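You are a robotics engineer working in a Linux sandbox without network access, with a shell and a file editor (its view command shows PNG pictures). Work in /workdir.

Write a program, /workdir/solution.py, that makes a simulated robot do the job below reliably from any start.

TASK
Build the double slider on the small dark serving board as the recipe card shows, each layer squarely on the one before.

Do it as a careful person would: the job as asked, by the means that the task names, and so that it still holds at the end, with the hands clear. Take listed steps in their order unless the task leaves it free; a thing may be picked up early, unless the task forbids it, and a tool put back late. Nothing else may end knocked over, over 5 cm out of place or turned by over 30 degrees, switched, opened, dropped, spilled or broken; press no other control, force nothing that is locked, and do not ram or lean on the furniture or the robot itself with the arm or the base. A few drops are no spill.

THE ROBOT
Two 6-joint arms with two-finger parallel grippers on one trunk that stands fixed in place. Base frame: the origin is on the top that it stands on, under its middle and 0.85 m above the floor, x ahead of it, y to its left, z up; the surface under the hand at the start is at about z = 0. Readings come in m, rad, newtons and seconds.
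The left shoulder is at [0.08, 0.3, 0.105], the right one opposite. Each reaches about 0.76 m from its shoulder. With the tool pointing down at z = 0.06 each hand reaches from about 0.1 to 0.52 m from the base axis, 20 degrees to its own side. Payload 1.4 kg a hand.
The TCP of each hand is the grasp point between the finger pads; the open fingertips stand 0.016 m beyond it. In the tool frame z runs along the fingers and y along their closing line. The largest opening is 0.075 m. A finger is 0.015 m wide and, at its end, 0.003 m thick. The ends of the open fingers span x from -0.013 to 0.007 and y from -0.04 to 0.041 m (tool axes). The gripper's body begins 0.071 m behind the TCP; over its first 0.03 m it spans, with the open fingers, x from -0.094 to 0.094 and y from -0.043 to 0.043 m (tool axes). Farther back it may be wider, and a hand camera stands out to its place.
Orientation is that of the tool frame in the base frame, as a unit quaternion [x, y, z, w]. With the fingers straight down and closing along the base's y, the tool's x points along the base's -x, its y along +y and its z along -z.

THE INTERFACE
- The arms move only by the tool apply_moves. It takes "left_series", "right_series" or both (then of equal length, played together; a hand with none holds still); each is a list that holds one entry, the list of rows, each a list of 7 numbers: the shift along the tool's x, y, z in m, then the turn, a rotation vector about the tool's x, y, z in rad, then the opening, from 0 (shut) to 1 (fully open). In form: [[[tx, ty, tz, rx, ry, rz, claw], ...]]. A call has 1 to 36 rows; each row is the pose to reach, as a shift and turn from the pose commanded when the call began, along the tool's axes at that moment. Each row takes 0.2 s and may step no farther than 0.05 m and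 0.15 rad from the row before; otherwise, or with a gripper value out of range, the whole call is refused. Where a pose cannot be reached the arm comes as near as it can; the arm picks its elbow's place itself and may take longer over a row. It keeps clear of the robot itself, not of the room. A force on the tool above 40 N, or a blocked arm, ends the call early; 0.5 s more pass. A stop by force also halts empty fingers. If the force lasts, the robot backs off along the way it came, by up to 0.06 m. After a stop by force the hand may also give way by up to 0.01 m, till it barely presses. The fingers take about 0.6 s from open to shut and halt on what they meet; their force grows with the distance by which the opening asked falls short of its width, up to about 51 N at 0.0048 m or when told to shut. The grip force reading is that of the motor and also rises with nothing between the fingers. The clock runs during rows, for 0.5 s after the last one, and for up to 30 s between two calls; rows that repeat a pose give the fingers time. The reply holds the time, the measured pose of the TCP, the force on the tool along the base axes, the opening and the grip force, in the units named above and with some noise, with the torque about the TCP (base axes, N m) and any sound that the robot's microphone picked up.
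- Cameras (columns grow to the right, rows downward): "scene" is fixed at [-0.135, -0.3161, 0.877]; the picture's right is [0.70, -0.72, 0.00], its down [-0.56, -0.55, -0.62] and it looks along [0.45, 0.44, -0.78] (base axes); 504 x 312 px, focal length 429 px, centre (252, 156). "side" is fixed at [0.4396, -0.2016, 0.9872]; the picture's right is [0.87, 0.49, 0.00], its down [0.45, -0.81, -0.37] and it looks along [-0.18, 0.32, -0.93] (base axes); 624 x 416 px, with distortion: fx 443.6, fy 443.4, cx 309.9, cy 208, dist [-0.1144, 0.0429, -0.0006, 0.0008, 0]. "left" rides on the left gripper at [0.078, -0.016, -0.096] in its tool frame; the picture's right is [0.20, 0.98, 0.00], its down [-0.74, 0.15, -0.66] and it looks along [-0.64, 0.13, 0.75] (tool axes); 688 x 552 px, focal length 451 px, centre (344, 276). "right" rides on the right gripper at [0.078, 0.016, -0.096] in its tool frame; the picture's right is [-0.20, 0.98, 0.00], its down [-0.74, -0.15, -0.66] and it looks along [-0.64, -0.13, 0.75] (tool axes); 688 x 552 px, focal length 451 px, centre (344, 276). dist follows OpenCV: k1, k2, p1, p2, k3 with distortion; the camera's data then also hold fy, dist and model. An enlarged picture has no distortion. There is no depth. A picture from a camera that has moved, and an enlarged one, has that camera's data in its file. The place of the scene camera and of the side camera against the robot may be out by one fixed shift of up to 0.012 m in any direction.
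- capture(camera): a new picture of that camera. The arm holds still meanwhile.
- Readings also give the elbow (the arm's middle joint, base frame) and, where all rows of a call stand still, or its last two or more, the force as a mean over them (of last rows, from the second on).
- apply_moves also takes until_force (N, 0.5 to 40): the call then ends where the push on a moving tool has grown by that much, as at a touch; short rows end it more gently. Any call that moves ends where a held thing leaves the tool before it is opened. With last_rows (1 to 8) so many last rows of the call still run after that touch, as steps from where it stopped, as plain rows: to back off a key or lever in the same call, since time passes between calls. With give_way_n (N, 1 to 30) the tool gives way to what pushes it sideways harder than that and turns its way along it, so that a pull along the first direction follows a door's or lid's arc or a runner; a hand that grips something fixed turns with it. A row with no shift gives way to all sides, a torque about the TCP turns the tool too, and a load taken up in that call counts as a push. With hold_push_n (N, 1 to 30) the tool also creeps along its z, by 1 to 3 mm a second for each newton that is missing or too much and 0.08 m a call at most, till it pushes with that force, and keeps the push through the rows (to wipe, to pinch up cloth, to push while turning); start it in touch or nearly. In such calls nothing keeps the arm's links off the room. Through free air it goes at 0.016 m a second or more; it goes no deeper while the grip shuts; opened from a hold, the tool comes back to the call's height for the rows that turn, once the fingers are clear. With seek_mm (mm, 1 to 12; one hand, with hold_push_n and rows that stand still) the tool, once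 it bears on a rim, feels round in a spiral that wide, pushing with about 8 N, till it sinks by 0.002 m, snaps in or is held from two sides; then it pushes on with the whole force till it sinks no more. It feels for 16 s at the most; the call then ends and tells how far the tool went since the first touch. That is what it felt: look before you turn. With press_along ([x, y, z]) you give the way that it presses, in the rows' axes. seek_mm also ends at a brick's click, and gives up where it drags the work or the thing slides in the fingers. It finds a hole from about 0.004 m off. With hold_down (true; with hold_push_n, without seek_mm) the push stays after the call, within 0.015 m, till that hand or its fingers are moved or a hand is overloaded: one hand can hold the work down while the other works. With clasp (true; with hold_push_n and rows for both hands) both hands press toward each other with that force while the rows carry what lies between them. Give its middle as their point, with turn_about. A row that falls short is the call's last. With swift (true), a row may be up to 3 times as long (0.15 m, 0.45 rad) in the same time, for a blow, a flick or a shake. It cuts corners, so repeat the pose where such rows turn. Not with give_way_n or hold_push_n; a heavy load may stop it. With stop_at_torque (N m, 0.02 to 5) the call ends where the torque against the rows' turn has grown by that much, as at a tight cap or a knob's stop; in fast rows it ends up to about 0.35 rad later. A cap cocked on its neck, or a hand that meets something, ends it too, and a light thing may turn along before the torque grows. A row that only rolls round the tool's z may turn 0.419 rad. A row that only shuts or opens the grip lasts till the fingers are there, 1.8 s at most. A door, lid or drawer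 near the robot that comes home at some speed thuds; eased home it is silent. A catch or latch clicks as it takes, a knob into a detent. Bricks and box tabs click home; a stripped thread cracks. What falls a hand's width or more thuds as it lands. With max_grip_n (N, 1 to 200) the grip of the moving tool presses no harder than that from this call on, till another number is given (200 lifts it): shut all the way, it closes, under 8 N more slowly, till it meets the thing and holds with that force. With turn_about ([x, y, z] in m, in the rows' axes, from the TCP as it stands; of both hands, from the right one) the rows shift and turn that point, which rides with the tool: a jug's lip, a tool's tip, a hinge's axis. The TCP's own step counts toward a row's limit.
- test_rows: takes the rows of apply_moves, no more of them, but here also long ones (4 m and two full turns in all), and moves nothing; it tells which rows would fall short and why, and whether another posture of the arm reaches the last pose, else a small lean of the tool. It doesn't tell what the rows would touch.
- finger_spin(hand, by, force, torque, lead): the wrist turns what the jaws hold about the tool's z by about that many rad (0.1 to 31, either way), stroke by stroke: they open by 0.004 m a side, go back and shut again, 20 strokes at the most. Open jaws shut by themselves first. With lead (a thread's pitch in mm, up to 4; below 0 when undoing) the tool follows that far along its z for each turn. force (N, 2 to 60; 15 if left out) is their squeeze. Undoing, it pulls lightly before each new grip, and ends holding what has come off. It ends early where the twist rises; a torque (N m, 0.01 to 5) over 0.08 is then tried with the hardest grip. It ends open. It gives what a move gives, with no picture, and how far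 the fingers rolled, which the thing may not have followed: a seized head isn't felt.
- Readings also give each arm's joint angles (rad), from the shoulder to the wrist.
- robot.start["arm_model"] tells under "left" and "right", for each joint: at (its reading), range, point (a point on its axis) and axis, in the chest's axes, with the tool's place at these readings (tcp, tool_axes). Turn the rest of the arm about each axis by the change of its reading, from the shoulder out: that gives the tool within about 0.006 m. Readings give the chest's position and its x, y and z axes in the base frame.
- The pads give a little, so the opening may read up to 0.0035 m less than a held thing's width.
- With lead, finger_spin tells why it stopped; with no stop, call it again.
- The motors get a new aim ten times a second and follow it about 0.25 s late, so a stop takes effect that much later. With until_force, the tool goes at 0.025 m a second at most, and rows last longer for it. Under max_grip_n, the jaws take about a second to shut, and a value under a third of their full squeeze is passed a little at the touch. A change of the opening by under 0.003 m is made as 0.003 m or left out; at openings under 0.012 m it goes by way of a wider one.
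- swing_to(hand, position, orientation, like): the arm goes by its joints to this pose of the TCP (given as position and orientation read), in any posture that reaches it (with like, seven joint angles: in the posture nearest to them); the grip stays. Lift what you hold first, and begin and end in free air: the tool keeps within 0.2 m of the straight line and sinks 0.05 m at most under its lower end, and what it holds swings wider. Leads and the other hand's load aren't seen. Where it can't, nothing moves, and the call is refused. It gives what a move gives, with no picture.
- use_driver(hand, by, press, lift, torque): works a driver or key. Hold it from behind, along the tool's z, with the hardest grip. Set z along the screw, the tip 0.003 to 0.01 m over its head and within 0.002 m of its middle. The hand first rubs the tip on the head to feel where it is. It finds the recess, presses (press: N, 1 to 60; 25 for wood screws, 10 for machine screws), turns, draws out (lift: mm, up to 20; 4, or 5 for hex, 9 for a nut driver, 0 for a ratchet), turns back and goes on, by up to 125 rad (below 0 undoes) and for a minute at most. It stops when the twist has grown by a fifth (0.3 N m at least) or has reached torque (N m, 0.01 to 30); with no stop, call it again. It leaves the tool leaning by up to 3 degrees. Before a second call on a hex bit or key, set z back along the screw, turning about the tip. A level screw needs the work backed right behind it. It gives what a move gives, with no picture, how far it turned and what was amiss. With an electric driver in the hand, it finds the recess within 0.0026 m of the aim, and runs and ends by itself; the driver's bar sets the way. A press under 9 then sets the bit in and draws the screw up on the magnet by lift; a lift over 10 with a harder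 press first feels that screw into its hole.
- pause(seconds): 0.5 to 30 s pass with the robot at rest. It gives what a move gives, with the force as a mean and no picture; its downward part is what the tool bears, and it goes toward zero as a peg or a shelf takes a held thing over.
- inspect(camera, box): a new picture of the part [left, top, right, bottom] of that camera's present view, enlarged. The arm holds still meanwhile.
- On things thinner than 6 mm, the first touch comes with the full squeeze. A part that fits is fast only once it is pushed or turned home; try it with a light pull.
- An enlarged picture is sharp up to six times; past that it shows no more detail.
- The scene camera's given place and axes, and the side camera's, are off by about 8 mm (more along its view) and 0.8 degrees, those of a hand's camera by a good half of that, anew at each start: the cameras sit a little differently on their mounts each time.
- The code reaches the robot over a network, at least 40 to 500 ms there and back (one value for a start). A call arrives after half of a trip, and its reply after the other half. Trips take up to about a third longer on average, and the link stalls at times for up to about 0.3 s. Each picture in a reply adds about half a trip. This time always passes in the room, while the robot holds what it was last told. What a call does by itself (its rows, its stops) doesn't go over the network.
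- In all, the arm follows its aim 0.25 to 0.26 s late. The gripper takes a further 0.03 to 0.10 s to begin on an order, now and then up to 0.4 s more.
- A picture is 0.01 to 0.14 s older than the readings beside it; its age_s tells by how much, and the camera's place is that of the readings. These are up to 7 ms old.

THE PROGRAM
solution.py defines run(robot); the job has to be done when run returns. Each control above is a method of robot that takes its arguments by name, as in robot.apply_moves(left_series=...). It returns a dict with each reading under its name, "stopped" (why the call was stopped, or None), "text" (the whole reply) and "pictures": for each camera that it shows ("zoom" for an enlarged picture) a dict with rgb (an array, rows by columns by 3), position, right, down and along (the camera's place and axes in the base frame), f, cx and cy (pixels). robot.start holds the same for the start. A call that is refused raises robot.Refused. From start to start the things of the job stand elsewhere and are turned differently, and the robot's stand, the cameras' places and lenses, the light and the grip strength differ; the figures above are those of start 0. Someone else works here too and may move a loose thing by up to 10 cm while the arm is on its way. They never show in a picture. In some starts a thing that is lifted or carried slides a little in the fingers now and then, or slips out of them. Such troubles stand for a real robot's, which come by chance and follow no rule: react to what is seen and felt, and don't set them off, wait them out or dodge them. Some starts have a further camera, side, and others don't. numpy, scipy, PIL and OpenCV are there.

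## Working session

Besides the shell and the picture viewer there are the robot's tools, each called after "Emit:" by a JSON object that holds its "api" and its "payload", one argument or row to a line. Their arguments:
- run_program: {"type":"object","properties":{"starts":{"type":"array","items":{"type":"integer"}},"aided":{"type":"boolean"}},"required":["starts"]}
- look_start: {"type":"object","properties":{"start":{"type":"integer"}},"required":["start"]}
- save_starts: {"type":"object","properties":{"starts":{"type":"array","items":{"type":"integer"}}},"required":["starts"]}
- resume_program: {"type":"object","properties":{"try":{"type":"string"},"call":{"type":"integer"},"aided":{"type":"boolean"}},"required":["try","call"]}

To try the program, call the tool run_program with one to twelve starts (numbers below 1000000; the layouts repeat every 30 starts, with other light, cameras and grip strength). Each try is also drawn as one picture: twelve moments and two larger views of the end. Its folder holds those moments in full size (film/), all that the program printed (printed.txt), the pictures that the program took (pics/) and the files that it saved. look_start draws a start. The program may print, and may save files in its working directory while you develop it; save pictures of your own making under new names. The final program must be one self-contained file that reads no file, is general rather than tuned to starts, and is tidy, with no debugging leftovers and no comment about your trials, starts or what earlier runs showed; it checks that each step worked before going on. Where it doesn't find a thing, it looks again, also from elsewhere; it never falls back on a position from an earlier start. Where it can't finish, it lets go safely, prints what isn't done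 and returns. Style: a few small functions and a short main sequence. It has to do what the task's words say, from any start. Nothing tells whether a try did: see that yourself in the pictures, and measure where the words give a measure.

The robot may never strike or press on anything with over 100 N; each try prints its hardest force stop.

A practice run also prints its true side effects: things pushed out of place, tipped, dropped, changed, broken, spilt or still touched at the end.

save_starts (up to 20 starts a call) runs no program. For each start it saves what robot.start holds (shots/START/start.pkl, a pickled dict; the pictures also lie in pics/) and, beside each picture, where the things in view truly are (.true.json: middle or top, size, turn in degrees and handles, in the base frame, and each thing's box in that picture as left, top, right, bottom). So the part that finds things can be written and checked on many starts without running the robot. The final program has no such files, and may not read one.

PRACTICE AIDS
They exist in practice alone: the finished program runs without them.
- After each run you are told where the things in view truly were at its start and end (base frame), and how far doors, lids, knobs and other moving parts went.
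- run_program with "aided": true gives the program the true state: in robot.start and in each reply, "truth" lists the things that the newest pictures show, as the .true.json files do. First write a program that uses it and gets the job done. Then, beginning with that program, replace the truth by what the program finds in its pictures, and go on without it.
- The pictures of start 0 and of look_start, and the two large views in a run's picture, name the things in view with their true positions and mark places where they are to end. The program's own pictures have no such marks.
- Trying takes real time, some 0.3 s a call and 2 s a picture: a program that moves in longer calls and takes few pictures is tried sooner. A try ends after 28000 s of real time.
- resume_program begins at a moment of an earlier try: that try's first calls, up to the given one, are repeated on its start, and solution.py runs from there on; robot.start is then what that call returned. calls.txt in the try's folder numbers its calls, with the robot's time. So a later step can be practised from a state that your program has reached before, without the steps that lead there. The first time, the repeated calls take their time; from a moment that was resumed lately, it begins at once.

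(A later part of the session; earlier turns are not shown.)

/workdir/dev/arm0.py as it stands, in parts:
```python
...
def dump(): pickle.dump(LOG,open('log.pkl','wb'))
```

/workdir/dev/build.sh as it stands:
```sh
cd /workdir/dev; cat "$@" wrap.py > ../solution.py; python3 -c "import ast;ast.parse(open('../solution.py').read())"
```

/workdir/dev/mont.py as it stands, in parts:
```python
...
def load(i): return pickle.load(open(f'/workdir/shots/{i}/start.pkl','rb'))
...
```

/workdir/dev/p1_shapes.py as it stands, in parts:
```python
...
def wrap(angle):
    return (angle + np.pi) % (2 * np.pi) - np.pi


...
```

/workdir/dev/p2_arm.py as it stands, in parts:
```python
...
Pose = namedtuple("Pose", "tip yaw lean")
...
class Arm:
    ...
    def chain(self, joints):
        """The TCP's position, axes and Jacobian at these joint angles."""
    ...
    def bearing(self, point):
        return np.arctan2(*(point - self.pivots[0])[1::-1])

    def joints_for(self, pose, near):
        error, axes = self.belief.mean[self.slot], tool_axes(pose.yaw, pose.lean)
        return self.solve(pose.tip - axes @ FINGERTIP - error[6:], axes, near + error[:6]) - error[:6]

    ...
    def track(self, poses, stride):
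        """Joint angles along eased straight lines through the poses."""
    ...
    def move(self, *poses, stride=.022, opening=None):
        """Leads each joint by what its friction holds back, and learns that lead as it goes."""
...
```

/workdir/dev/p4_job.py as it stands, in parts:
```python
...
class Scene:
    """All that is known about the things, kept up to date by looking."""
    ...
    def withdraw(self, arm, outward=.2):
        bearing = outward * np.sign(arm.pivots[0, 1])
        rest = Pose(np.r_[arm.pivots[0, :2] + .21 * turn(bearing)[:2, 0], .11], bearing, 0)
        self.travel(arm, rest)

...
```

```bash
cd /workdir/dev; cat p4_job.py wrap.py
```

```text
# ---------------------------------------------------------------- the scene

class Scene:
    """All that is known about the things, kept up to date by looking."""

    def __init__(self, robot):
        self.robot, self.belief = robot, Belief()
        self.arms = [Arm(robot, side, self.belief) for side in ("left", "right")]
        self.cameras = {arm: HandCamera(arm) for arm in self.arms}
        self.board = Thing(self.belief, "board")
        self.foods = [Thing(self.belief, name) for name in RECIPE]
        self.trays = [Thing(self.belief, "tray") for _ in range(2)]
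        self.stack, self.handled, self.glimpses, self.busy = [], set(), {}, None
        self.taken = self.taken_at = self.gripped = None

    def known(self):
        return [t for t in [self.board] + self.foods + self.trays
                if not (t.lost or t.carrier is self.board and self.board.lost)]

    def held(self):
        return next((food for food in self.known() if food.squeezed_to), None)

    def stack_top(self):
        return (self.stack[-1] if self.stack else self.board).top

    def stack_axis(self):
        return (self.stack[0] if self.stack else self.board).position[:2]

    def travel_height(self):
        return max([.05] + [food.top + .022 for food in self.foods if food.carrier is self.board])

    def tray_under(self, point):
        return next((tray for tray in self.trays if not tray.lost and tray.outside(point) < 0), None)

    def floor_at(self, point):
        if not self.board.lost and self.board.outside(point) < 0:
            return HEIGHT["board"]
        return TRAY_FLOOR if self.tray_under(point) or any(tray.lost for tray in self.trays) else 0

    def look(self, arm):
        """Takes a picture, follows the known things in it and searches it for the lost ones."""
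        view = self.cameras[arm].capture(empty=not self.held())
        for thing in set(self.known()) - set(self.stack):
            self.belief.loosen(thing.slot, thing.drift())
        before, held = self.belief.state(), self.held()
        filled = held and filling(view, held)
        note("    fill", float(filled or 0))
        support = self.follow(view, self.known())
        first = dict(support)
        gone = [t for t, s in support.items() if s.fit < .4 and s.cover > .35 and t not in self.stack + [held]
                and np.linalg.norm(t.position - view.camera()[0]) < .3]
        if held and filled + support.get(held, Support()).fit < (.4 if held.name in LIMP else .8):
            gone.append(held)
        if gone:
            self.belief.restore(before)
            for thing in gone:
                thing.lost = True
            support = self.follow(view, self.known())
        for group in ([self.board], self.foods, self.trays):
            support.update(self.search(view, group))
        debug(self, view, support, {t: first.get(t, Support()) for t in gone})
        return support

    def follow(self, view, wanted):
        view.off_board[:] = 1
        if not self.board.lost and in_front(view, self.board, view.camera()):
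            blank_out(view.off_board, silhouette(view, self.board, view.camera())[1], 3)
        return align(view, self.belief, self.known(), [t for t in wanted if t not in self.stack[:-1]])

    def sightings(self, view, name):
        """Where in the view a thing of that name may be, apart from the things already known."""
        free, camera = view.free.copy(), view.camera()
        for thing in self.known():
            if thing.name != "tray" and (thing is not self.board or name == "tray") and in_front(view, thing, camera):
                blank_out(free, silhouette(view, thing, camera)[1], 2)
        if name in ("tray", "board"):
            free[view.chroma > .85] = 0
            laid_out = [food.position for food in self.foods if not (food.lost or food.carrier)]
            found = [c for c in candidates(view, name, 0, free)
                     if name == "board" or any(np.linalg.norm(c.position - p) < .08 for p in laid_out)]
            return distinct(found, .05)[:4]
        found = candidates(view, name, TRAY_RIBS if name in ON_RIBS else TRAY_FLOOR, free)
        if self.stack and not self.board.lost and not self.held() and any(f.name == name for f in self.handled):
            found += [c for c in candidates(view, name, self.stack_top(), view.free)
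                      if np.linalg.norm(c.position[:2] - self.stack_axis()) < .03]
        return distinct(found, .03)[:4]

    def search(self, view, group):
        """Tries the sightings of lost things, best first, and keeps those whose outline fits."""
        support = {}
        found = [c for name in {t.name for t in group if t.lost} for c in self.sightings(view, name)]
        for sighting in sorted(found, key=lambda c: -c.score):
            lost = [t for t in group if t.lost and t.name == sighting.name]
            if not lost or any(not t.lost and np.linalg.norm(t.position - sighting.position) < .03
                               and t not in self.stack for t in group):
                continue
            thing = min(lost, key=lambda t: np.linalg.norm(t.position - sighting.position) if t.ever_seen else .12)
            before, carrier, outcomes = self.belief.state(), thing.carrier, []
            for yaw in sighting.yaw + np.pi / 2 * np.arange(2 if thing.name == "tray" else 1):
                self.suppose(view, thing, sighting.position, yaw)
                fitted = self.follow(view, [thing]).get(thing, Support())
                merit = fitted.fit + (ribbing(view, thing) if thing.name == "tray" else 0)
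                outcomes.append((merit, fitted, self.belief.state()))
                self.belief.restore(before)
            merit, best, state = max(outcomes, key=lambda outcome: outcome[0])
            note("    try", thing.name, sighting.score, sighting.position * 1e3, *["%.2f %.2f/%.2f" % (o[0], *o[1]) for o in outcomes])
            if best.fit > .68 and best.cover > (.25 if merit > 1.7 else .45):
                self.belief.restore(state)
                support[thing], thing.ever_seen = best, True
            else:
                thing.lost, thing.carrier = True, carrier
                if sighting.score > .5:
                    self.glimpses[thing.name] = sighting.position
        return support

    def suppose(self, view, thing, position, yaw):
        """Puts the thing where it was sighted, resting on whatever is there."""
        height, carrier = 0, None
        if thing is self.board:
            yaw = thing.yaw + wrap(4 * (yaw - thing.yaw)) / 4
        elif thing.name != "tray":
            height = max(self.floor_at(position), position[2] * (position[2] > HEIGHT["board"]))
            height = TRAY_RIBS if height == TRAY_FLOOR and thing.name in ON_RIBS else height
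            carrier = self.board if height >= HEIGHT["board"] else None
        ray = position - view.camera()[0]
        doubt = .004 if thing in self.handled else .0004 * (thing.name in RECIPE) + .0001
        thing.put(position + ray * (height - position[2]) / ray[2], yaw, (.03, .03, doubt, .3), carrier)

    def hints(self, name):
        """Where the fixed cameras see something like the thing."""
        found = []
        for camera in sorted({"scene", "side"} & set(self.robot.start["pictures"])):
            found += self.sightings(View(self.robot.capture(camera=camera)["pictures"][camera]), name)
        return [c.position for c in distinct(found, .08)[:3]]

    def grasp(self, arm, food):
        """From now on the food rides with the hand. Closing has drawn it to the middle of the fingers."""
        self.taken, self.taken_at, now = food, arm.pose, arm.pose
        arm.level = arm.tool()[1].T @ turn(now.yaw)
        self.gripped = (food.position - now.tip) @ turn(now.yaw) * [1, 0, food.name not in LIMP]
        food.put(now.tip + turn(now.yaw) @ self.gripped, now.yaw, [1e-4] * 4, arm, arm.width)
        self.handled.add(food)
        food.grips += 1
        note("taken", self.belief.mean[food.slot] * 1e3, arm.width, self.foods.index(food))

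    def offset_in_hand(self, food):
        """Where the food is from the fingertips. A small seeming slip is only its bulging in the grip."""
        slip = self.belief.mean[food.slot][:3] - self.gripped
        return self.gripped + slip * ramp(np.linalg.norm(slip), .003, .006)

    def release(self, food):
        note("release", self.belief.mean[food.slot] * 1e3, self.busy.width, self.foods.index(food))
        food.put(np.r_[food.position[:2], self.stack_top()], food.yaw, (.007, .007, .001, .15), self.board)
        self.taken = None

    def use(self, arm):
        """Only one arm is out at a time; the other waits beside its base."""
        if self.busy not in (None, arm):
            self.withdraw(self.busy)
        if arm and self.busy is not arm and not self.cameras[arm].finger_views:
            self.withdraw(arm, 0)
        self.busy = arm

    def withdraw(self, arm, outward=.2):
        bearing = outward * np.sign(arm.pivots[0, 1])
        rest = Pose(np.r_[arm.pivots[0, :2] + .21 * turn(bearing)[:2, 0], .11], bearing, 0)
        self.travel(arm, rest)

    def travel(self, arm, pose):
        """Up over everything, then across."""
        high, now = self.travel_height(), arm.pose
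        way = [shifted(now, height=high)] * int(now.tip[2] < high - .004)
        return arm.move(*way, pose, stride=.018 if self.held() else .028)

    def survey(self, spot):
        """Looks at a spot from close to the nearest arm's base, where nothing can be in the way."""
        arm = self.busy if self.held() else min(self.arms, key=lambda a: np.linalg.norm(a.pivots[0] - spot))
        bearing, distance = arm.bearing(spot), np.linalg.norm((spot - arm.pivots[0])[:2])
        lean = np.clip(np.arctan2(distance - .12, .21) - .45, 0, .55)
        swings = [0] if lean else [0, -.4, .4, -.8, .8, -1.2, 1.2]
        for radius, swing in product(np.arange(min(distance, .19), .28, .015), swings):
            place = arm.pivots[0, :2] + radius * turn(bearing)[:2, 0]
            pose = Pose(np.r_[place, max(.11 + .06 * lean, self.travel_height())], bearing + swing, lean)
            if arm.reaches(pose):
                self.use(arm)
                self.travel(arm, pose)
                self.look(arm)
                return

    def spots(self, thing):
        if thing.ever_seen:
            yield thing.position
        yield from self.hints(thing.name)
        if not self.held():
            self.use(None)
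            yield from self.hints(thing.name)
        for arm, distance, bearing in product(self.arms, (.25, .42), (.1, -.4, -.9, -1.3)):
            yield arm.pivots[0] + distance * turn(bearing * np.sign(arm.pivots[0, 1]))[:, 0]

    def locate(self, *alike):
        """Looks around until one of these things is found, and gives it."""
        name, spots = alike[0].name, self.spots(alike[0])
        while all(thing.lost for thing in alike):
            spot = next(spots, None)
            if spot is None:
                raise GiveUp("I cannot find the " + name)
            note("survey", name, spot * 1e3)
            self.survey(spot)
            if name in self.glimpses and all(thing.lost for thing in alike):
                note("survey glimpse", self.glimpses[name] * 1e3)
                self.survey(self.glimpses.pop(name))
        return next(thing for thing in alike if not thing.lost)

    def locate_tray(self, food):
        """Looks from several places for the tray that the food may lie in."""
        for offset in ((0, 0, 0), (-.05, 0, 0), (0, -.06, 0), (0, .06, 0)):
            if self.floor_at(food.position) == TRAY_FLOOR and not self.tray_under(food.position):
                note("survey tray")
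                self.survey(food.position + offset)


# ---------------------------------------------------------------- picking and placing

SIDESTEPS = np.linspace(-.004, .004, 33)


def approach_opening(food):
    return min(FULL_OPENING, 2 * HALF[food.name][0] + (.008 if food.name in LIMP else .013))


def finger_room(scene, food, tips, yaw):
    """How far the open fingertips stay from the food, from other things and from the trays' rims."""
    half = approach_opening(food) / 2
    corners = tips[:, None] + np.array(list(product((-.007, .007), (-half - .002, half + .002), [0]))) @ turn(yaw).T
    rooms = [half - HALF[food.name][1] - np.abs((tips - food.position) @ turn(yaw)[:, 1])]
    for thing in scene.known():
        if thing is not food and thing.top > min(tips[0, 2], food.top) - .0015:
            outside = thing.outside(corners)
            rooms.append((np.abs(outside + .0017) - .0017 if thing.name == "tray" else outside).min(1) - .002)
    return np.min(rooms, axis=0)


def clears_stack(scene, pose):
    hand = hand_outline(pose)
    return not np.any((np.linalg.norm(hand[:, :2] - scene.stack_axis(), axis=1) < .06)
                      & (hand[:, 2] < scene.stack_top() + .015))


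def grip_poses(scene, arm, food, lean):
    """Ways to take the food, best first. The fingers close along the ribs to fold a limp slice, across them for a tomato."""
    position, bearing = food.position, arm.bearing(food.position)
    on_stack = food.carrier is scene.board and position[2] > scene.stack_top() - .005
    floor = scene.stack_top() if on_stack else scene.floor_at(position)
    height = max(position[2] + KINDS[food.name].tips, floor + .0015)
    tray, yaws = scene.tray_under(position), bearing + np.radians(np.arange(-96, 97, 6))
    if food.name in LIMP:
        yaws = tray.yaw + np.array([0, np.pi]) if tray else food.yaw + np.arange(4) * np.pi / 2
    if food.name == "cheddar":
        yaws = yaws + wrap(4 * (food.yaw - yaws)) / 4
    ranked = []
    for yaw in yaws:
        tips = np.r_[position[:2], height + .006 * np.sin(lean)] + np.outer(SIDESTEPS, turn(yaw)[:, 1])
        room = finger_room(scene, food, tips, yaw) - .1 * np.abs(SIDESTEPS)
        pose = Pose(tips[room.argmax()], yaw, lean)
        cost = abs(wrap(yaw - bearing)) - 200 * room.max() - 100 * min(arm.clearance(pose), .015)
        if tray and food.name == "tomato":
            cost += 2 * abs(np.cos(yaw - tray.yaw))
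        ranked.append((cost, pose))
    return [pose for _, pose in sorted(ranked, key=lambda entry: entry[0])]


def plan(scene, food):
    """The arm and the most upright grip with which both the food and the stack are in reach."""
    high = scene.travel_height()
    arms = sorted(scene.arms, key=lambda a: np.linalg.norm(a.pivots[0] - food.position))
    tilt = .15 * (food.name in LIMP)
    for leans, arm in product((np.arange(tilt, .46, .05), np.arange(.5, .76, .05)), arms):
        for lean in leans:
            over = Pose(np.r_[scene.stack_axis(), high], arm.bearing(scene.board.position), lean + tilt)
            if arm.reaches(over) and arm.reaches(shifted(over, -.015)):
                for pose in grip_poses(scene, arm, food, lean)[:8]:
                    if arm.reaches(pose) and arm.reaches(shifted(pose, height=high)) and clears_stack(scene, pose):
                        return arm, pose
    raise GiveUp("no arm reaches both the %s and the board" % food.name)


def standing_back(arm, pose, back, height):
    views = [shifted(pose, share * back, height) for share in (1, .6, .3, 0)]
    return next((view for view in views if arm.reaches(view)), views[-1])


def approach(scene, arm, aim, needed, back, hover):
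    """Closes in on the pose aim(), with a look after each move. False if something moved or is in the way."""
    def unchanged(goal, slack):
        support = scene.look(arm)
        return all(t in support and not t.lost for t in needed) \
            and np.linalg.norm(aim().tip - goal.tip) < slack and abs(wrap(aim().yaw - goal.yaw)) < .3

    goal = aim()
    scene.travel(arm, standing_back(arm, goal, back, max(scene.travel_height(), .06)))
    if not unchanged(goal, .02):
        note("approach broken at a distance")
        return False
    for rise, stride, tries, tolerance in ((hover, .012, 4, .0012), (0, .006, 2, .002)):
        for _ in range(tries):
            goal = aim()
            arm.settle(shifted(goal, height=goal.tip[2] + rise), stride=stride)
            if not unchanged(goal, .008):
                note("approach broken", rise)
                return False
            miss = (arm.pose.tip - aim().tip - [0, 0, rise]) @ turn(goal.yaw)
            note("  miss", rise, miss * 1e3)
            if np.all(np.abs(miss) < [.0025, tolerance, .003 if rise else .002]):
                break
    note("arrived", (arm.pose.tip - aim().tip) * 1e3)
    return np.all(np.abs(miss) < [.005, .004, .003])


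def pick(scene, food):
    """Takes the food up. Gives the lean of the grip, or None if the food is not in the hand."""
    arm, pose = plan(scene, food)
    note("plan", food.name, arm.side, pose.lean, wrap(pose.yaw - arm.bearing(pose.tip)), arm.clearance(pose))
    scene.use(arm)
    arm.fingers(approach_opening(food))

    def aim():
        return min(grip_poses(scene, arm, food, pose.lean), key=lambda p: abs(wrap(p.yaw - pose.yaw)))

    if not approach(scene, arm, aim, [food], .035, food.top + .012 - pose.tip[2]):
        return None
    if food.name in LIMP and not arm.touch_down():
        note("no touch")
        return None
    now = arm.pose
    grip = max(KINDS[food.name].grip - .0035 * food.grips * (food.name in LIMP), .013)
    arm.fingers(grip, FOLD_FORCE if food.name in LIMP else GRIP_FORCE)
    if arm.width > grip + .008:
        note("too wide", arm.width)
        arm.fingers(approach_opening(food))
        return None
    scene.grasp(arm, food)
    above = shifted(now, height=max(scene.travel_height(), now.tip[2] + .025))
    arm.move(above, standing_back(arm, above, .03, above.tip[2]), stride=.008)
    scene.look(arm)
    note("held", scene.belief.mean[food.slot] * 1e3, arm.width)
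    return pose.lean if scene.held() else None


def place(scene, food, lean):
    """Lowers the held food to just above the stack's axis and lets go."""
    arm = scene.busy

    def aim():
        yaw, held = arm.bearing(scene.board.position), scene.offset_in_hand(food)
        tip = np.r_[scene.stack_axis(), scene.stack_top() + .002] - turn(yaw) @ held
        tip[2] = max(tip[2], scene.stack_top() + (.006 if food.name in LIMP else .002) + .006 * np.sin(lean))
        poses = [Pose(tip + [0, 0, .03 * more], yaw, lean + more) for more in np.arange(0, .36, .05)]
        return next((p for p in poses if arm.reaches(shifted(p, height=p.tip[2] + .012))), poses[-1])

    for _ in range(5):
        scene.locate(scene.board)
        if scene.held() and approach(scene, arm, aim, [food, scene.board], .055, .012):
            break
        if not scene.held():
            return
    else:
        raise GiveUp("I cannot bring the %s over the board" % food.name)
    scene.release(food)
    arm.fingers(FULL_OPENING)
    above = shifted(arm.pose, height=food.top + .01)
    arm.move(above, standing_back(arm, above, .04, food.top + .02), stride=.01)
    scene.look(arm)
    note("placed", scene.belief.mean[food.slot] * 1e3)


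def put_back(scene):
    """If something may still be in the fingers, opens them just over the place where they took it."""
    arm, food, scene.taken = scene.busy, scene.taken, None
    if food and (food.lost or scene.held()):
        height = scene.taken_at.tip[2] + (.006 + HEIGHT[food.name] if food.lost else .003)
        scene.travel(arm, shifted(scene.taken_at, height=max(scene.travel_height(), height)))
        arm.move(shifted(scene.taken_at, height=height), stride=.008)
        arm.fingers(approach_opening(food))
        food.put(scene.taken_at.tip, food.yaw, [.01] * 4)
        food.lost = True


def sits_squarely(scene, food):
    return not food.lost and food.carrier is scene.board and abs(food.position[2] - scene.stack_top()) < .006 \
        and np.linalg.norm(food.position[:2] - scene.stack_axis()) < (.007 if scene.stack else .02)


def add_layer(scene, name):
    spare = [food for food in scene.foods if food.name == name and food not in scene.stack]
    for _ in range(8):
        food = scene.locate(*([f for f in spare if f in scene.handled] or spare))
        scene.locate(scene.board)
        if sits_squarely(scene, food):
            scene.stack.append(food)
            note("stacked", scene.foods.index(food))
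            return
        scene.locate_tray(food)
        lean = None if food.lost else pick(scene, food)
        if lean is not None:
            place(scene, food, lean)
        put_back(scene)
    raise GiveUp("the %s will not sit squarely on the stack" % name)


def run(robot):
    scene = Scene(robot)
    try:
        for name in RECIPE:
            add_layer(scene, name)
    except (GiveUp, robot.Refused) as reason:
        print("Not done: %s. Still to be stacked: %s." % (reason, ", ".join(RECIPE[len(scene.stack):])))
    put_back(scene)
    scene.use(None)


# ======== development wrapper
import pickle, traceback, os, re
LOG, NOTES, FRAMES = [], [], []
np.set_printoptions(precision=1, suppress=True, linewidth=200)
def note(*a):
    NOTES.append('%d ' % len(LOG) + ' '.join('%.4g' % x if isinstance(x, float) else str(x) for x in a))
def debug(world, view, support, gone={}):
    view.arm = view.hand.arm
    note('  look', view.arm.side[0], *['%s %.2f/%.2f' % (t.name[:3], *s) for t, s in support.items()], *['GONE-%s %.2f/%.2f' % (t.name, *s) for t, s in gone.items()])
    cam = view.camera(); im = (255 * (np.clip(view.rgb[:, :, ::-1], 0, 255) / 255) ** .7).astype(np.uint8).copy()
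    for t in world.known():
        o, a = t.frame()
        if ((o + SURFACE[t.name] @ a.T - cam[0]) @ cam[1][:, 2]).min() < .02: continue
        px = silhouette(view, t, cam)[1]
        col = (128, 128, 128) if t not in support else (255, 255, 0) if support[t][0] > .5 else (255, 0, 255)
        cv2.polylines(im, [(np.clip(px, -2e3, 2e3) * 16).astype(np.int32)], True, col, 1, cv2.LINE_AA, 4)
    cv2.putText(im, '%d %s' % (len(LOG), view.arm.side), (5, 540), 0, 1, (0, 255, 255), 2)
    os.makedirs(OUT + 'dbg', exist_ok=True); cv2.imwrite(OUT + 'dbg/%03d.jpg' % len(LOG), im[:, :], [1, 85])
    FRAMES.append((len(LOG), view.arm.side, view.arm.tool(), [(t.name, t.position, t.yaw, type(t.carrier).__name__) for t in world.known()]))
OUT = ''
class Rec:
    def __init__(s, r): s.r = r; s.start = r.start; s.Refused = r.Refused; s.first = r.start
    def __getattr__(s, n):
        def f(**k):
            rep = getattr(s.r, n)(**k); LOG.append((n, k, rep))
            if n == 'apply_moves':
                for l in rep['text'].split('\n'):
                    if not re.match(r'(time_s|head pan|left_|right_|chest|stops so far|(left|right) joints allow)', l): note('SAYS', l[:170])
            return rep
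        return f
_run = run
def run(robot):
    try: _run(Rec(robot))
    except Exception: note(traceback.format_exc()); print(traceback.format_exc()[-600:])
    finally:
        open(OUT + 'notes.txt', 'w').write('\n'.join(NOTES) + '\n')
        if not OUT: pickle.dump((robot.start, LOG, FRAMES), open('log.pkl', 'wb'))
```

```bash
cd /workdir; ls runs | tail -8; grep -n "SAYS\|plan\|Not done\|stacked\|survey" runs/030_start44/notes.txt | cut -c1-260 | head -70
```

```text
029_start7
030_start30
030_start31
030_start33
030_start44
030_start46
030_start47
rp
1:2 survey heel [ 410. -346.    4.]
11:7 survey board [ 336. -188.    0.]
18:9 plan heel right 0 0 0.1798
51:33 stacked 0
52:35 survey lettuce [152. -44.  12.]
60:37 plan lettuce right 0.15 1.057 0.02639
88:62 stacked 1
89:62 plan tomato right 0 0.8378 0.01547
92:66 SAYS right hand out of reach, approached as far as the arm can: row 4 (row 4: the arm would meet the robot's body; short by 0.009 m and 0.0 rad)
96:68 SAYS right hand out of reach, approached as far as the arm can: row 1 (row 1: the arm would meet the robot's body; short by 0.008 m and 0.0 rad)
100:70 SAYS right hand out of reach, approached as far as the arm can: row 1 (row 1: the arm would meet the robot's body; short by 0.008 m and 0.017 rad)
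104:72 SAYS right hand out of reach, approached as far as the arm can: row 1 (row 1: the arm would meet the robot's body; short by 0.008 m and 0.017 rad)
108:74 SAYS right hand out of reach, approached as far as the arm can: row 3 (row 3: the arm would meet the robot's body; short by 0.007 m and 0.0 rad)
112:76 SAYS right hand out of reach, approached as far as the arm can: row 1 (row 1: the arm would meet the robot's body; short by 0.006 m and 0.0 rad)
117:77 plan tomato right 0 0.8378 0.01537
123:84 SAYS right hand out of reach, approached as far as the arm can: row 1 (row 1: the arm would meet the robot's body; short by 0.004 m and 0.0 rad)
127:86 SAYS right hand out of reach, approached as far as the arm can: row 1 (row 1: the arm would meet the robot's body; short by 0.005 m and 0.0 rad)
132:87 plan tomato right 0 0.8378 0.01531
135:91 SAYS right hand out of reach, approached as far as the arm can: row 4 (row 4: the arm would meet the robot's body; short by 0.007 m and 0.017 rad)
139:93 SAYS right hand out of reach, approached as far as the arm can: row 1 (row 1: the arm would meet the robot's body; short by 0.008 m and 0.035 rad)
143:95 SAYS right hand out of reach, approached as far as the arm can: row 1 (row 1: the arm would meet the robot's body; short by 0.004 m and 0.017 rad)
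147:97 SAYS right hand out of reach, approached as far as the arm can: row 1 (row 1: the arm would meet the robot's body; short by 0.004 m and 0.017 rad)
151:99 SAYS right hand out of reach, approached as far as the arm can: row 3 (row 3: the arm would meet the robot's body; short by 0.009 m and 0.017 rad)
155:101 SAYS right hand out of reach, approached as far as the arm can: row 1 (row 1: the arm would meet the robot's body; short by 0.003 m and 0.017 rad)
160:102 plan tomato right 0 -1.152 0.006806
161:104 SAYS right hand out of reach, approached as far as the arm can: row 10 (row 10: the arm would meet the robot's body; short by 0.001 m and 0.122 rad)
164:106 SAYS right hand out of reach, approached as far as the arm can: row 1 (row 1: the arm would meet the robot's body; short by 0.008 m and 0.017 rad)
168:108 SAYS right hand out of reach, approached as far as the arm can: row 1 (row 1: the arm would meet the robot's body; short by 0.008 m and 0.017 rad)
172:110 SAYS right hand out of reach, approached as far as the arm can: row 1 (row 1: the arm would meet the robot's body; short by 0.004 m and 0.017 rad)
176:112 SAYS right hand out of reach, approached as far as the arm can: row 1 (row 1: the arm would meet the robot's body; short by 0.004 m and 0.017 rad)
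180:114 SAYS right hand out of reach, approached as far as the arm can: row 1 (row 1: the arm would meet the robot's body; short by 0.004 m and 0.017 rad)
184:116 SAYS right hand out of reach, approached as far as the arm can: row 1 (row 1: the arm would meet the robot's body; short by 0.003 m and 0.017 rad)
189:117 plan tomato right 0 -1.152 0.006817
190:119 SAYS right hand out of reach, approached as far as the arm can: row 1 (row 1: the arm would meet the robot's body; short by 0.005 m and 0.017 rad)
193:121 SAYS right hand out of reach, approached as far as the arm can: row 1 (row 1: the arm would meet the robot's body; short by 0.007 m and 0.0 rad)
197:123 SAYS right hand out of reach, approached as far as the arm can: row 1 (row 1: the arm would meet the robot's body; short by 0.004 m and 0.017 rad)
201:125 SAYS right hand out of reach, approached as far as the arm can: row 1 (row 1: the arm would meet the robot's body; short by 0.004 m and 0.017 rad)
205:127 SAYS right hand out of reach, approached as far as the arm can: row 1 (row 1: the arm would meet the robot's body; short by 0.004 m and 0.017 rad)
209:129 SAYS right hand out of reach, approached as far as the arm can: row 1 (row 1: the arm would meet the robot's body; short by 0.003 m and 0.017 rad)
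213:131 SAYS right hand out of reach, approached as far as the arm can: row 1 (row 1: the arm would meet the robot's body; short by 0.003 m and 0.017 rad)
218:132 plan tomato right 0 -1.152 0.006807
219:134 SAYS right hand out of reach, approached as far as the arm can: row 1 (row 1: the arm would meet the robot's body; short by 0.005 m and 0.017 rad)
222:136 SAYS right hand out of reach, approached as far as the arm can: row 1 (row 1: the arm would meet the robot's body; short by 0.008 m and 0.017 rad)
226:138 SAYS right hand out of reach, approached as far as the arm can: row 1 (row 1: the arm would meet the robot's body; short by 0.003 m and 0.017 rad)
230:140 SAYS right hand out of reach, approached as far as the arm can: row 1 (row 1: the arm would meet the robot's body; short by 0.003 m and 0.017 rad)
234:142 SAYS right hand out of reach, approached as far as the arm can: row 1 (row 1: the arm would meet the robot's body; short by 0.004 m and 0.017 rad)
238:144 SAYS right hand out of reach, approached as far as the arm can: row 1 (row 1: the arm would meet the robot's body; short by 0.003 m and 0.017 rad)
242:146 SAYS right hand out of reach, approached as far as the arm can: row 1 (row 1: the arm would meet the robot's body; short by 0.004 m and 0.017 rad)
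247:147 plan tomato right 0 -1.152 0.006742
248:149 SAYS right hand out of reach, approached as far as the arm can: row 1 (row 1: the arm would meet the robot's body; short by 0.005 m and 0.017 rad)
251:151 SAYS right hand out of reach, approached as far as the arm can: row 1 (row 1: the arm would meet the robot's body; short by 0.008 m and 0.017 rad)
255:153 SAYS right hand out of reach, approached as far as the arm can: row 1 (row 1: the arm would meet the robot's body; short by 0.004 m and 0.017 rad)
259:155 SAYS right hand out of reach, approached as far as the arm can: row 1 (row 1: the arm would meet the robot's body; short by 0.004 m and 0.017 rad)
263:157 SAYS right hand out of reach, approached as far as the arm can: row 1 (row 1: the arm would meet the robot's body; short by 0.004 m and 0.017 rad)
267:159 SAYS right hand out of reach, approached as far as the arm can: row 1 (row 1: the arm would meet the robot's body; short by 0.004 m and 0.035 rad)
271:161 SAYS right hand out of reach, approached as far as the arm can: row 1 (row 1: the arm would meet the robot's body; short by 0.004 m and 0.035 rad)
276:162 plan tomato right 0 -1.152 0.006739
277:164 SAYS right hand out of reach, approached as far as the arm can: row 1 (row 1: the arm would meet the robot's body; short by 0.004 m and 0.017 rad)
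280:166 SAYS right hand out of reach, approached as far as the arm can: row 1 (row 1: the arm would meet the robot's body; short by 0.008 m and 0.017 rad)
284:168 SAYS right hand out of reach, approached as far as the arm can: row 1 (row 1: the arm would meet the robot's body; short by 0.004 m and 0.035 rad)
288:170 SAYS right hand out of reach, approached as far as the arm can: row 1 (row 1: the arm would meet the robot's body; short by 0.004 m and 0.017 rad)
292:172 SAYS right hand out of reach, approached as far as the arm can: row 1 (row 1: the arm would meet the robot's body; short by 0.004 m and 0.017 rad)
296:174 SAYS right hand out of reach, approached as far as the arm can: row 1 (row 1: the arm would meet the robot's body; short by 0.004 m and 0.017 rad)
300:176 SAYS right hand out of reach, approached as far as the arm can: row 1 (row 1: the arm would meet the robot's body; short by 0.004 m and 0.017 rad)
305:178 SAYS right hand out of reach, approached as far as the arm can: row 1 (row 1: the arm would meet the robot's body; short by 0.003 m and 0.017 rad)
```

```bash
cd /workdir; ls runs/030_start44 runs/030_start44/film | head -40; cat dev/sm.py; cat dev/fe.py; cat dev/lg.py
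```

```text
runs/030_start44:
calls.txt
dbg
film
film.png
log.pkl
notes.txt
pics
printed.txt
solution.py

runs/030_start44/film:
00_0s.png
01_6s.png
02_25s.png
03_39s.png
04_61s.png
05_70s.png
06_90s.png
07_107s.png
08_131s.png
09_150s.png
10_175s.png
11_192s.png
"""sm.py RUN : summary of each try in a run"""
import sys,glob,re,pickle,numpy as np
for d in sorted(glob.glob(f'/workdir/runs/{sys.argv[1]}*')):
    N=open(d+'/notes.txt').read().split('\n'); out=[]
    for l in N:
        w=l.split()
        if len(w)<2: continue
        if w[1]=='plan': out.append('\n  %s %s %s%.2f/%.1f'%(w[0],w[2][:3],w[3][0],float(w[4]),float(w[5])))
        elif w[1] in('taken','held','release','placed'): out.append(w[1][0].upper()+','.join('%.0f'%float(x) for x in re.findall(r'-?[\d.]+',l.split('[')[1].split(']')[0])[:3]))
        elif w[1]=='miss': out.append('m' if float(w[2]) else 'd')
        elif w[1]=='survey': out.append('S'+w[2][:3])
        elif w[1] in('approach','too','Traceback'): out.append('<'+' '.join(w)+'>')
        elif w[1]=='SAYS': out.append('{'+w[0]+' '+' '.join(w[2:])[:38]+'}')
        for g in re.findall(r'GONE-(\w+)',l): out.append('%s:GONE-%s'%(w[0],g[:3]))
    print(d[14:],*out)
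"""fe.py RUN : final true layer offsets from the layer below (aided runs), mm"""
import sys,glob,pickle,numpy as np
for d in sorted(glob.glob(f'/workdir/runs/{sys.argv[1]}*')):
    st,L,F=pickle.load(open(d+'/log.pkl','rb')); out=[]
    for l in open(d+'/notes.txt'):
        w=l.split()
        if len(w)>1 and w[1]=='stacked' and 'truth' in L[0][2]:
            nm=['heel','lettuce','tomato','patty','cheddar','patty','cheddar','crown'][int(w[2])]
            T=L[int(w[0])-1][2]['truth']; b=[t for t in T if 'board' in t['name']]; c=[t for t in T if nm in t['name']]
            if not b or not c: out.append(nm[:3]+'?'); continue
            b=np.array(b[0]['centre']); c=max([t for t in c if np.linalg.norm((t['centre']-b)[:2])<.05] or c,key=lambda t:t['centre'][2])
            out.append('%s(%d,%d,top%d)'%(nm[:3],*np.round((c['centre']-b)[:2]*1e3),round(c.get('top_z',0)*1e3)))
    print(d[14:],*out)
import pickle,glob,sys,numpy as np
np.set_printoptions(precision=1,suppress=True,linewidth=220)
def ld(n): return pickle.load(open(sorted(glob.glob(f'/workdir/runs/{n}*'))[-1]+'/log.pkl','rb'))
if __name__=='__main__':
  st,L,F=ld(sys.argv[1]); lo,hi=map(int,sys.argv[2].split(':'))
  for i,(n,k,r) in enumerate(L,1):
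    if lo<=i<=hi and n=='apply_moves':
        h='left' if 'left_series' in k else 'right'; rows=np.array(k[h+'_series'][0])
        print(i,h[0],len(rows),'%.1f'%r['time_s'],rows[-1,:6]*1e3,'%.1f'%(rows[-1,6]*75),'|',np.array(r[h+'_position'])*1e3,r[h+'_grip_width'],r[h+'_gripper_force'],r[h+'_wrist_force'],(r['stopped'] or '')[:30], r.get('sound',''))
```

View /workdir/runs/030_start44/film.png

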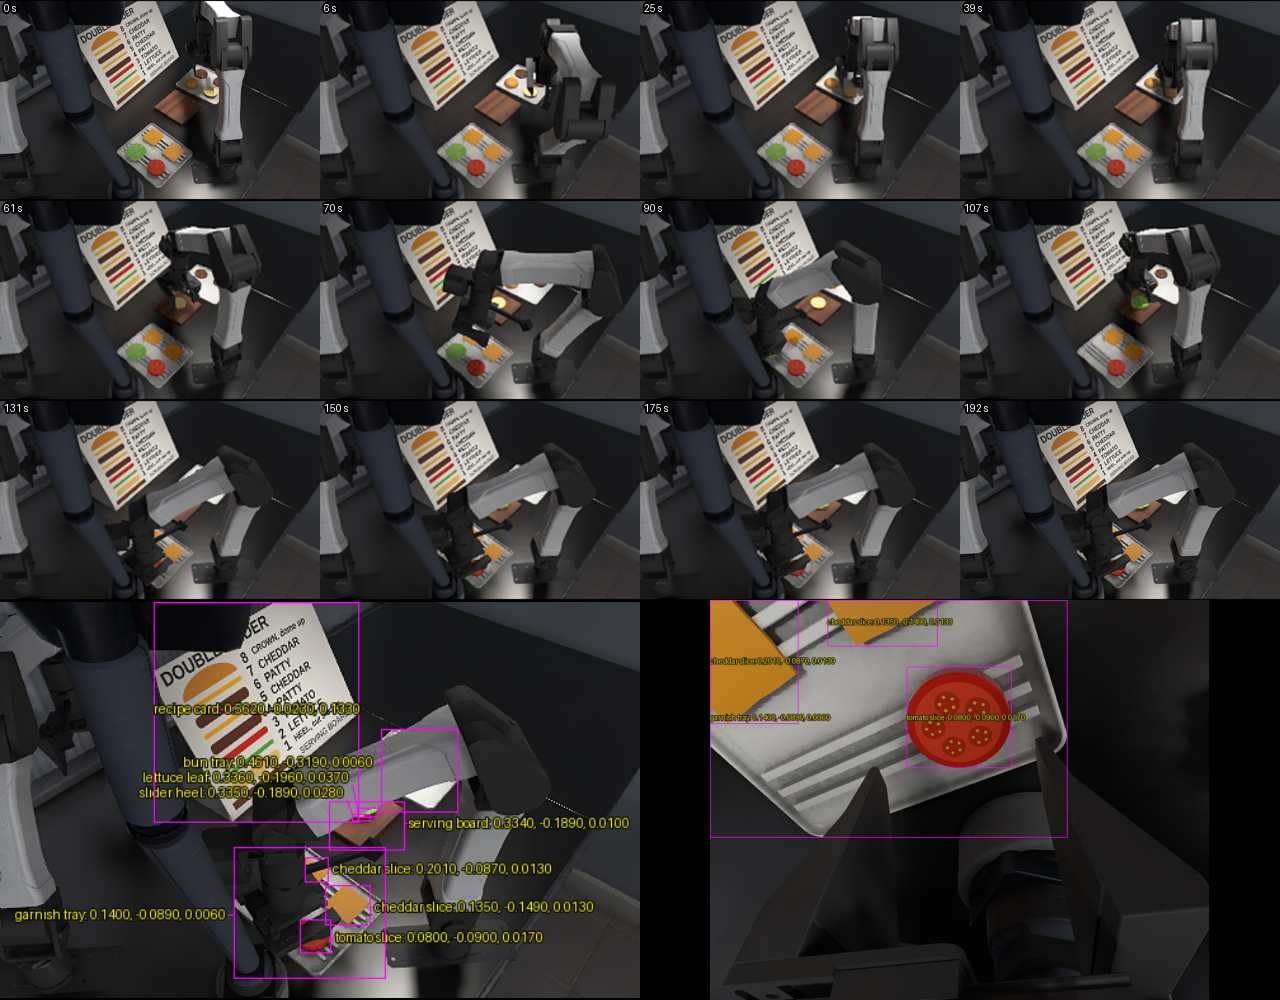

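```bash
cd /workdir/dev; python3 lg.py 030_start44 60:80; python3 lg.py 030_start44 102:112; python3 - <<'E'
import pickle,numpy as np
st,L,F=pickle.load(open('/workdir/runs/030_start44/log.pkl','rb'))
print(st['arm_model']['right'])
for t in st['truth']: print(t['name'],t.get('centre'),t.get('turn_deg'))
E
```

```text
60 r 3 107.4 [0. 0. 0. 0. 0. 0.] 75.0 | [ 330.9 -185.9   57.3] 0.0751 0.1 [0.2, -0.7, 2.5]  
61 r 9 109.8 [ 38.2  -1.4 -30.8   5.7 -15.7  -8.2] 75.0 | [ 295.3 -202.1   74.4] 0.0751 0.0 [4.4, 2.4, 2.1]  
63 r 3 111.4 [0. 0. 0. 0. 0. 0.] 66.4 | [ 295.  -202.1   74.2] 0.0659 0.0 [5.4, 3.3, 1.7]  
64 r 31 118.2 [  140.8   173.9   -22.4  -207.5   135.3 -1882.3] 66.4 | [  89.  -109.2   74.7] 0.0659 0.0 [1.9, -4.6, -2.9]  
66 r 7 119.9 [-41.2   2.4  28.8  -5.8 -27.4  13.4] 66.4 | [ 66.1 -87.3  54.9] 0.0659 0.0 [2.4, -4.4, -2.8]  
68 r 4 120.9 [-7.1 -1.3  5.   2.2 -4.2 -3.1] 66.4 | [ 66.  -87.3  54.5] 0.0659 0.1 [1.8, -3.7, -1.6]  
70 r 4 122.0 [-7.3 -1.1  4.3  2.5 -8.9 -3.3] 66.4 | [ 66.  -87.2  54.6] 0.0659 0.1 [1.0, -5.1, -3.1]  
72 r 4 123.0 [-7.1 -1.1  4.3  4.2 -8.3 -3.4] 66.4 | [ 66.  -87.   54.6] 0.0659 0.3 [0.8, -5.0, -1.3]  
74 r 7 124.5 [  3.7   4.8  28.4 -13.9  16.4  -2.3] 66.4 | [ 64.  -86.6  42.3] 0.0659 0.1 [1.1, -0.5, 2.5]  
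76 r 5 125.5 [ -5.5  -2.6   9.8   5.8 -13.5  -1.2] 66.4 | [ 64.  -85.7  41.9] 0.0659 0.0 [2.1, -0.7, 2.6]  
78 r 3 127.0 [0. 0. 0. 0. 0. 0.] 66.4 | [ 63.9 -85.8  41.8] 0.0659 0.0 [0.9, -0.5, 2.2]  
79 r 7 129.0 [ 30.1  -2.1 -44.6  24.3 -27.4 -12.9] 66.4 | [  85.8 -105.9   80.4] 0.0659 0.1 [-1.5, 4.9, 1.5]  
103 r 3 146.9 [0. 0. 0. 0. 0. 0.] 66.4 | [ 64.6 -86.4  39.5] 0.0659 0.1 [1.5, 0.3, 2.5]  
104 r 34 149.5 [  -3.9   -4.9  -49.3   19.2  -56.6 1996. ] 66.4 | [ 63.7 -85.8  77. ] 0.0659 0.0 [-1.2, -4.9, -2.3]  
106 r 29 150.6 [  -5.5  -11.    22.1    6.5  -49.9 1778. ] 66.4 | [ 63.6 -85.8  77.1] 0.0659 0.1 [-0.9, -4.6, -1.8]  
108 r 29 151.7 [  -1.4   -8.9   21.7   13.   -31.2 1776.6] 66.4 | [ 63.7 -85.6  77.2] 0.0659 0.1 [-0.6, -6.0, -2.4]  
110 r 29 152.7 [  -1.2   -8.8   21.7   12.9  -31.8 1776.1] 66.4 | [ 63.7 -85.5  77.2] 0.0659 0.0 [-0.6, -4.6, -2.7]  
112 r 29 153.8 [  -1.1   -8.9   21.7   12.8  -32.2 1773.1] 66.4 | [ 63.7 -85.4  77.3] 0.0659 0.1 [-0.6, -5.2, -2.8]  
{'at': [0.0103, 0.44419, 0.0, 1.28404, 1.42576, 1.56032, 0.01326], 'range': [[-2.58309, 3.01942], [-1.53589, 2.05949], [0.0, 0.0], [0.03491, 3.05433], [-1.53589, 1.53589], [0.03491, 3.10669], [-2.05949, 2.05949]], 'point': [[0.06, -0.3, -0.0409], [0.08, -0.2998, 0.0], [0.08, -0.2998, 0.0], [0.1935, -0.2986, 0.2384], [0.4448, -0.296, 0.2592], [0.4834, -0.2957, 0.1847], [0.4435, -0.2957, 0.1499]], 'axis': [[0.0, 0.0, 1.0], [-0.0102, 0.9999, 0.0], [0.0, 0.0, 0.0], [-0.0102, 0.9999, 0.0], [-0.0102, 0.9999, 0.0], [-0.9999, -0.0102, 0.0125], [-0.0126, 0.0103, -0.9999]], 'slides': [False, False, False, False, False, False, False], 'tcp': [0.3978, -0.2942, 0.0195], 'tool_axes': [[-0.9999, 0.003, 0.0126], [0.0031, 0.9999, 0.0103], [-0.0126, 0.0103, -0.9999]]}
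slider heel [0.402, -0.326, 0.012] None
lettuce leaf [0.146, -0.029, 0.013] None
tomato slice [0.08, -0.09, 0.017] None
slider patty [0.462, -0.379, 0.011] None
slider patty [0.52, -0.308, 0.01] None
cheddar slice [0.135, -0.149, 0.013] None
cheddar slice [0.201, -0.087, 0.013] None
slider crown [0.463, -0.259, 0.015] None
serving board [0.334, -0.189, 0.01] None
bun tray [0.461, -0.319, 0.006] None
recipe card [0.562, -0.023, 0.133] None
garnish tray [0.14, -0.089, 0.006] None
```

```bash
cd /workdir/dev
for f in p1_shapes p2_arm p3_see p4_job; do cp $f.py ${f}_v4.py; done
cat > x8.py <<'E'

def run(robot):
    scene = Scene(robot); arm = scene.arms[1]
    scene.withdraw(scene.arms[0])
    start = Pose(np.array([.2, -.15, .09]), arm.bearing(np.array([.2, -.15, .09])), 0)
    arm.move(start)
    rng = np.random.default_rng(0); out = []
    for k in range(400):
        tip = np.array([rng.uniform(.03, .16), rng.uniform(-.16, .03), rng.uniform(.01, .1)])
        pose = Pose(tip, arm.bearing(tip) + rng.uniform(-1.7, 1.7), rng.choice([0, 0, .15, .3, .45]))
        mid = Pose(start.tip, start.yaw + wrap(pose.yaw - arm.bearing(tip)), pose.lean)
        path = arm.track([mid], .1)[::4] + [arm.track([mid], .1)[-1]]
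        j = path[-1]; last = []
        for t in np.linspace(0, 1, 26)[1:]:
            j = arm.joints_for(Pose(mid.tip + t * (tip - mid.tip), mid.yaw + t * wrap(pose.yaw - mid.yaw), pose.lean), j); last.append(j)
        path += last
        origin, axes, _ = arm.chain(arm.aim); rows = []
        for j in path:
            tcp, goal, _ = arm.chain(j)
            rows.append([*(tcp - origin) @ axes, *Rotation.from_matrix(axes.T @ goal).as_rotvec(), .9])
        try:
            r = robot.r.test_rows(right_series=[np.array(rows).tolist()])
            txt = r['text']
        except robot.Refused as e: txt = 'REF ' + str(e)
        if k < 3: print(len(rows), txt[:700], [k for k in r if k != 'text'])
        out.append((np.array(path), pose[0], pose[1], pose[2], txt))
    pickle.dump(out, open('probe.pkl', 'wb'))
E
sh build.sh p1_shapes.py p2_arm.py p3_see.py p4_job.py x8.py
```

```text
(no output)
```

Emit:
{"api": "run_program", "payload": {
  "starts": [44],
  "aided": true
}}

```text
start 44: the program ran to its end; ended at 45 s after 402 calls; force stops 0; side effects: none; picture: runs/031_start44/film.png
truly, at the start (base frame, m): slider heel middle [0.402, -0.326, 0.012]; lettuce leaf middle [0.146, -0.029, 0.013], its own corners [[0.111, -0.027, 0.013], [0.145, -0.064, 0.013], [0.18, -0.031, 0.013], [0.147, 0.005, 0.013]], 100% lying open; tomato slice middle [0.08, -0.09, 0.017]; slider patty middle [0.462, -0.379, 0.011]; slider patty middle [0.52, -0.308, 0.01]; cheddar slice middle [0.135, -0.149, 0.013], its own corners [[0.097, -0.147, 0.013], [0.133, -0.186, 0.013], [0.172, -0.15, 0.013], [0.136, -0.111, 0.013]], 100% lying open; cheddar slice middle [0.201, -0.087, 0.013], its own corners [[0.163, -0.089, 0.013], [0.202, -0.125, 0.013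], [0.238, -0.086, 0.013], [0.199, -0.049, 0.013]], 100% lying open; slider crown middle [0.463, -0.259, 0.015]; serving board middle [0.334, -0.189, 0.01], turned -45.0 degrees; bun tray middle [0.461, -0.319, 0.006], turned -42.0 degrees; recipe card middle [0.562, -0.023, 0.133], turned -41.0 degrees; garnish tray middle [0.14, -0.089, 0.006], turned -47.0 degrees
truly, at the end (base frame, m): slider heel middle [0.402, -0.326, 0.012]; lettuce leaf middle [0.146, -0.029, 0.013], its own corners [[0.111, -0.027, 0.013], [0.145, -0.064, 0.013], [0.18, -0.031, 0.013], [0.147, 0.005, 0.013]], 100% lying open; tomato slice middle [0.08, -0.09, 0.017]; slider patty middle [0.462, -0.379, 0.011]; slider patty middle [0.52, -0.308, 0.01]; cheddar slice middle [0.135, -0.149, 0.013], its own corners [[0.097, -0.147, 0.013], [0.133, -0.186, 0.013], [0.172, -0.15, 0.013], [0.136, -0.111, 0.013]], 100% lying open; cheddar slice middle [0.201, -0.087, 0.013], its own corners [[0.163, -0.089, 0.013], [0.202, -0.125, 0.013], [0.238, -0.086, 0.013], [0.199, -0.049, 0.013]], 100% lying open; slider crown middle [0.463, -0.259, 0.015]; serving board middle [0.334, -0.189, 0.01], turned -45.0 degrees; garnish tray middle [0.14, -0.089, 0.006], turned -47.0 degrees; bun tray middle [0.461, -0.319, 0.006], turned -42.0 degrees; recipe card middle [0.562, -0.023, 0.133], turned -41.0 degrees
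32 every row is in reach ['stopped', 'every row is in reach', 'truth', 'pictures']
29 every row is in reach ['stopped', 'every row is in reach', 'truth', 'pictures']
31 every row is in reach ['stopped', 'every row is in reach', 'truth', 'pictures']
```

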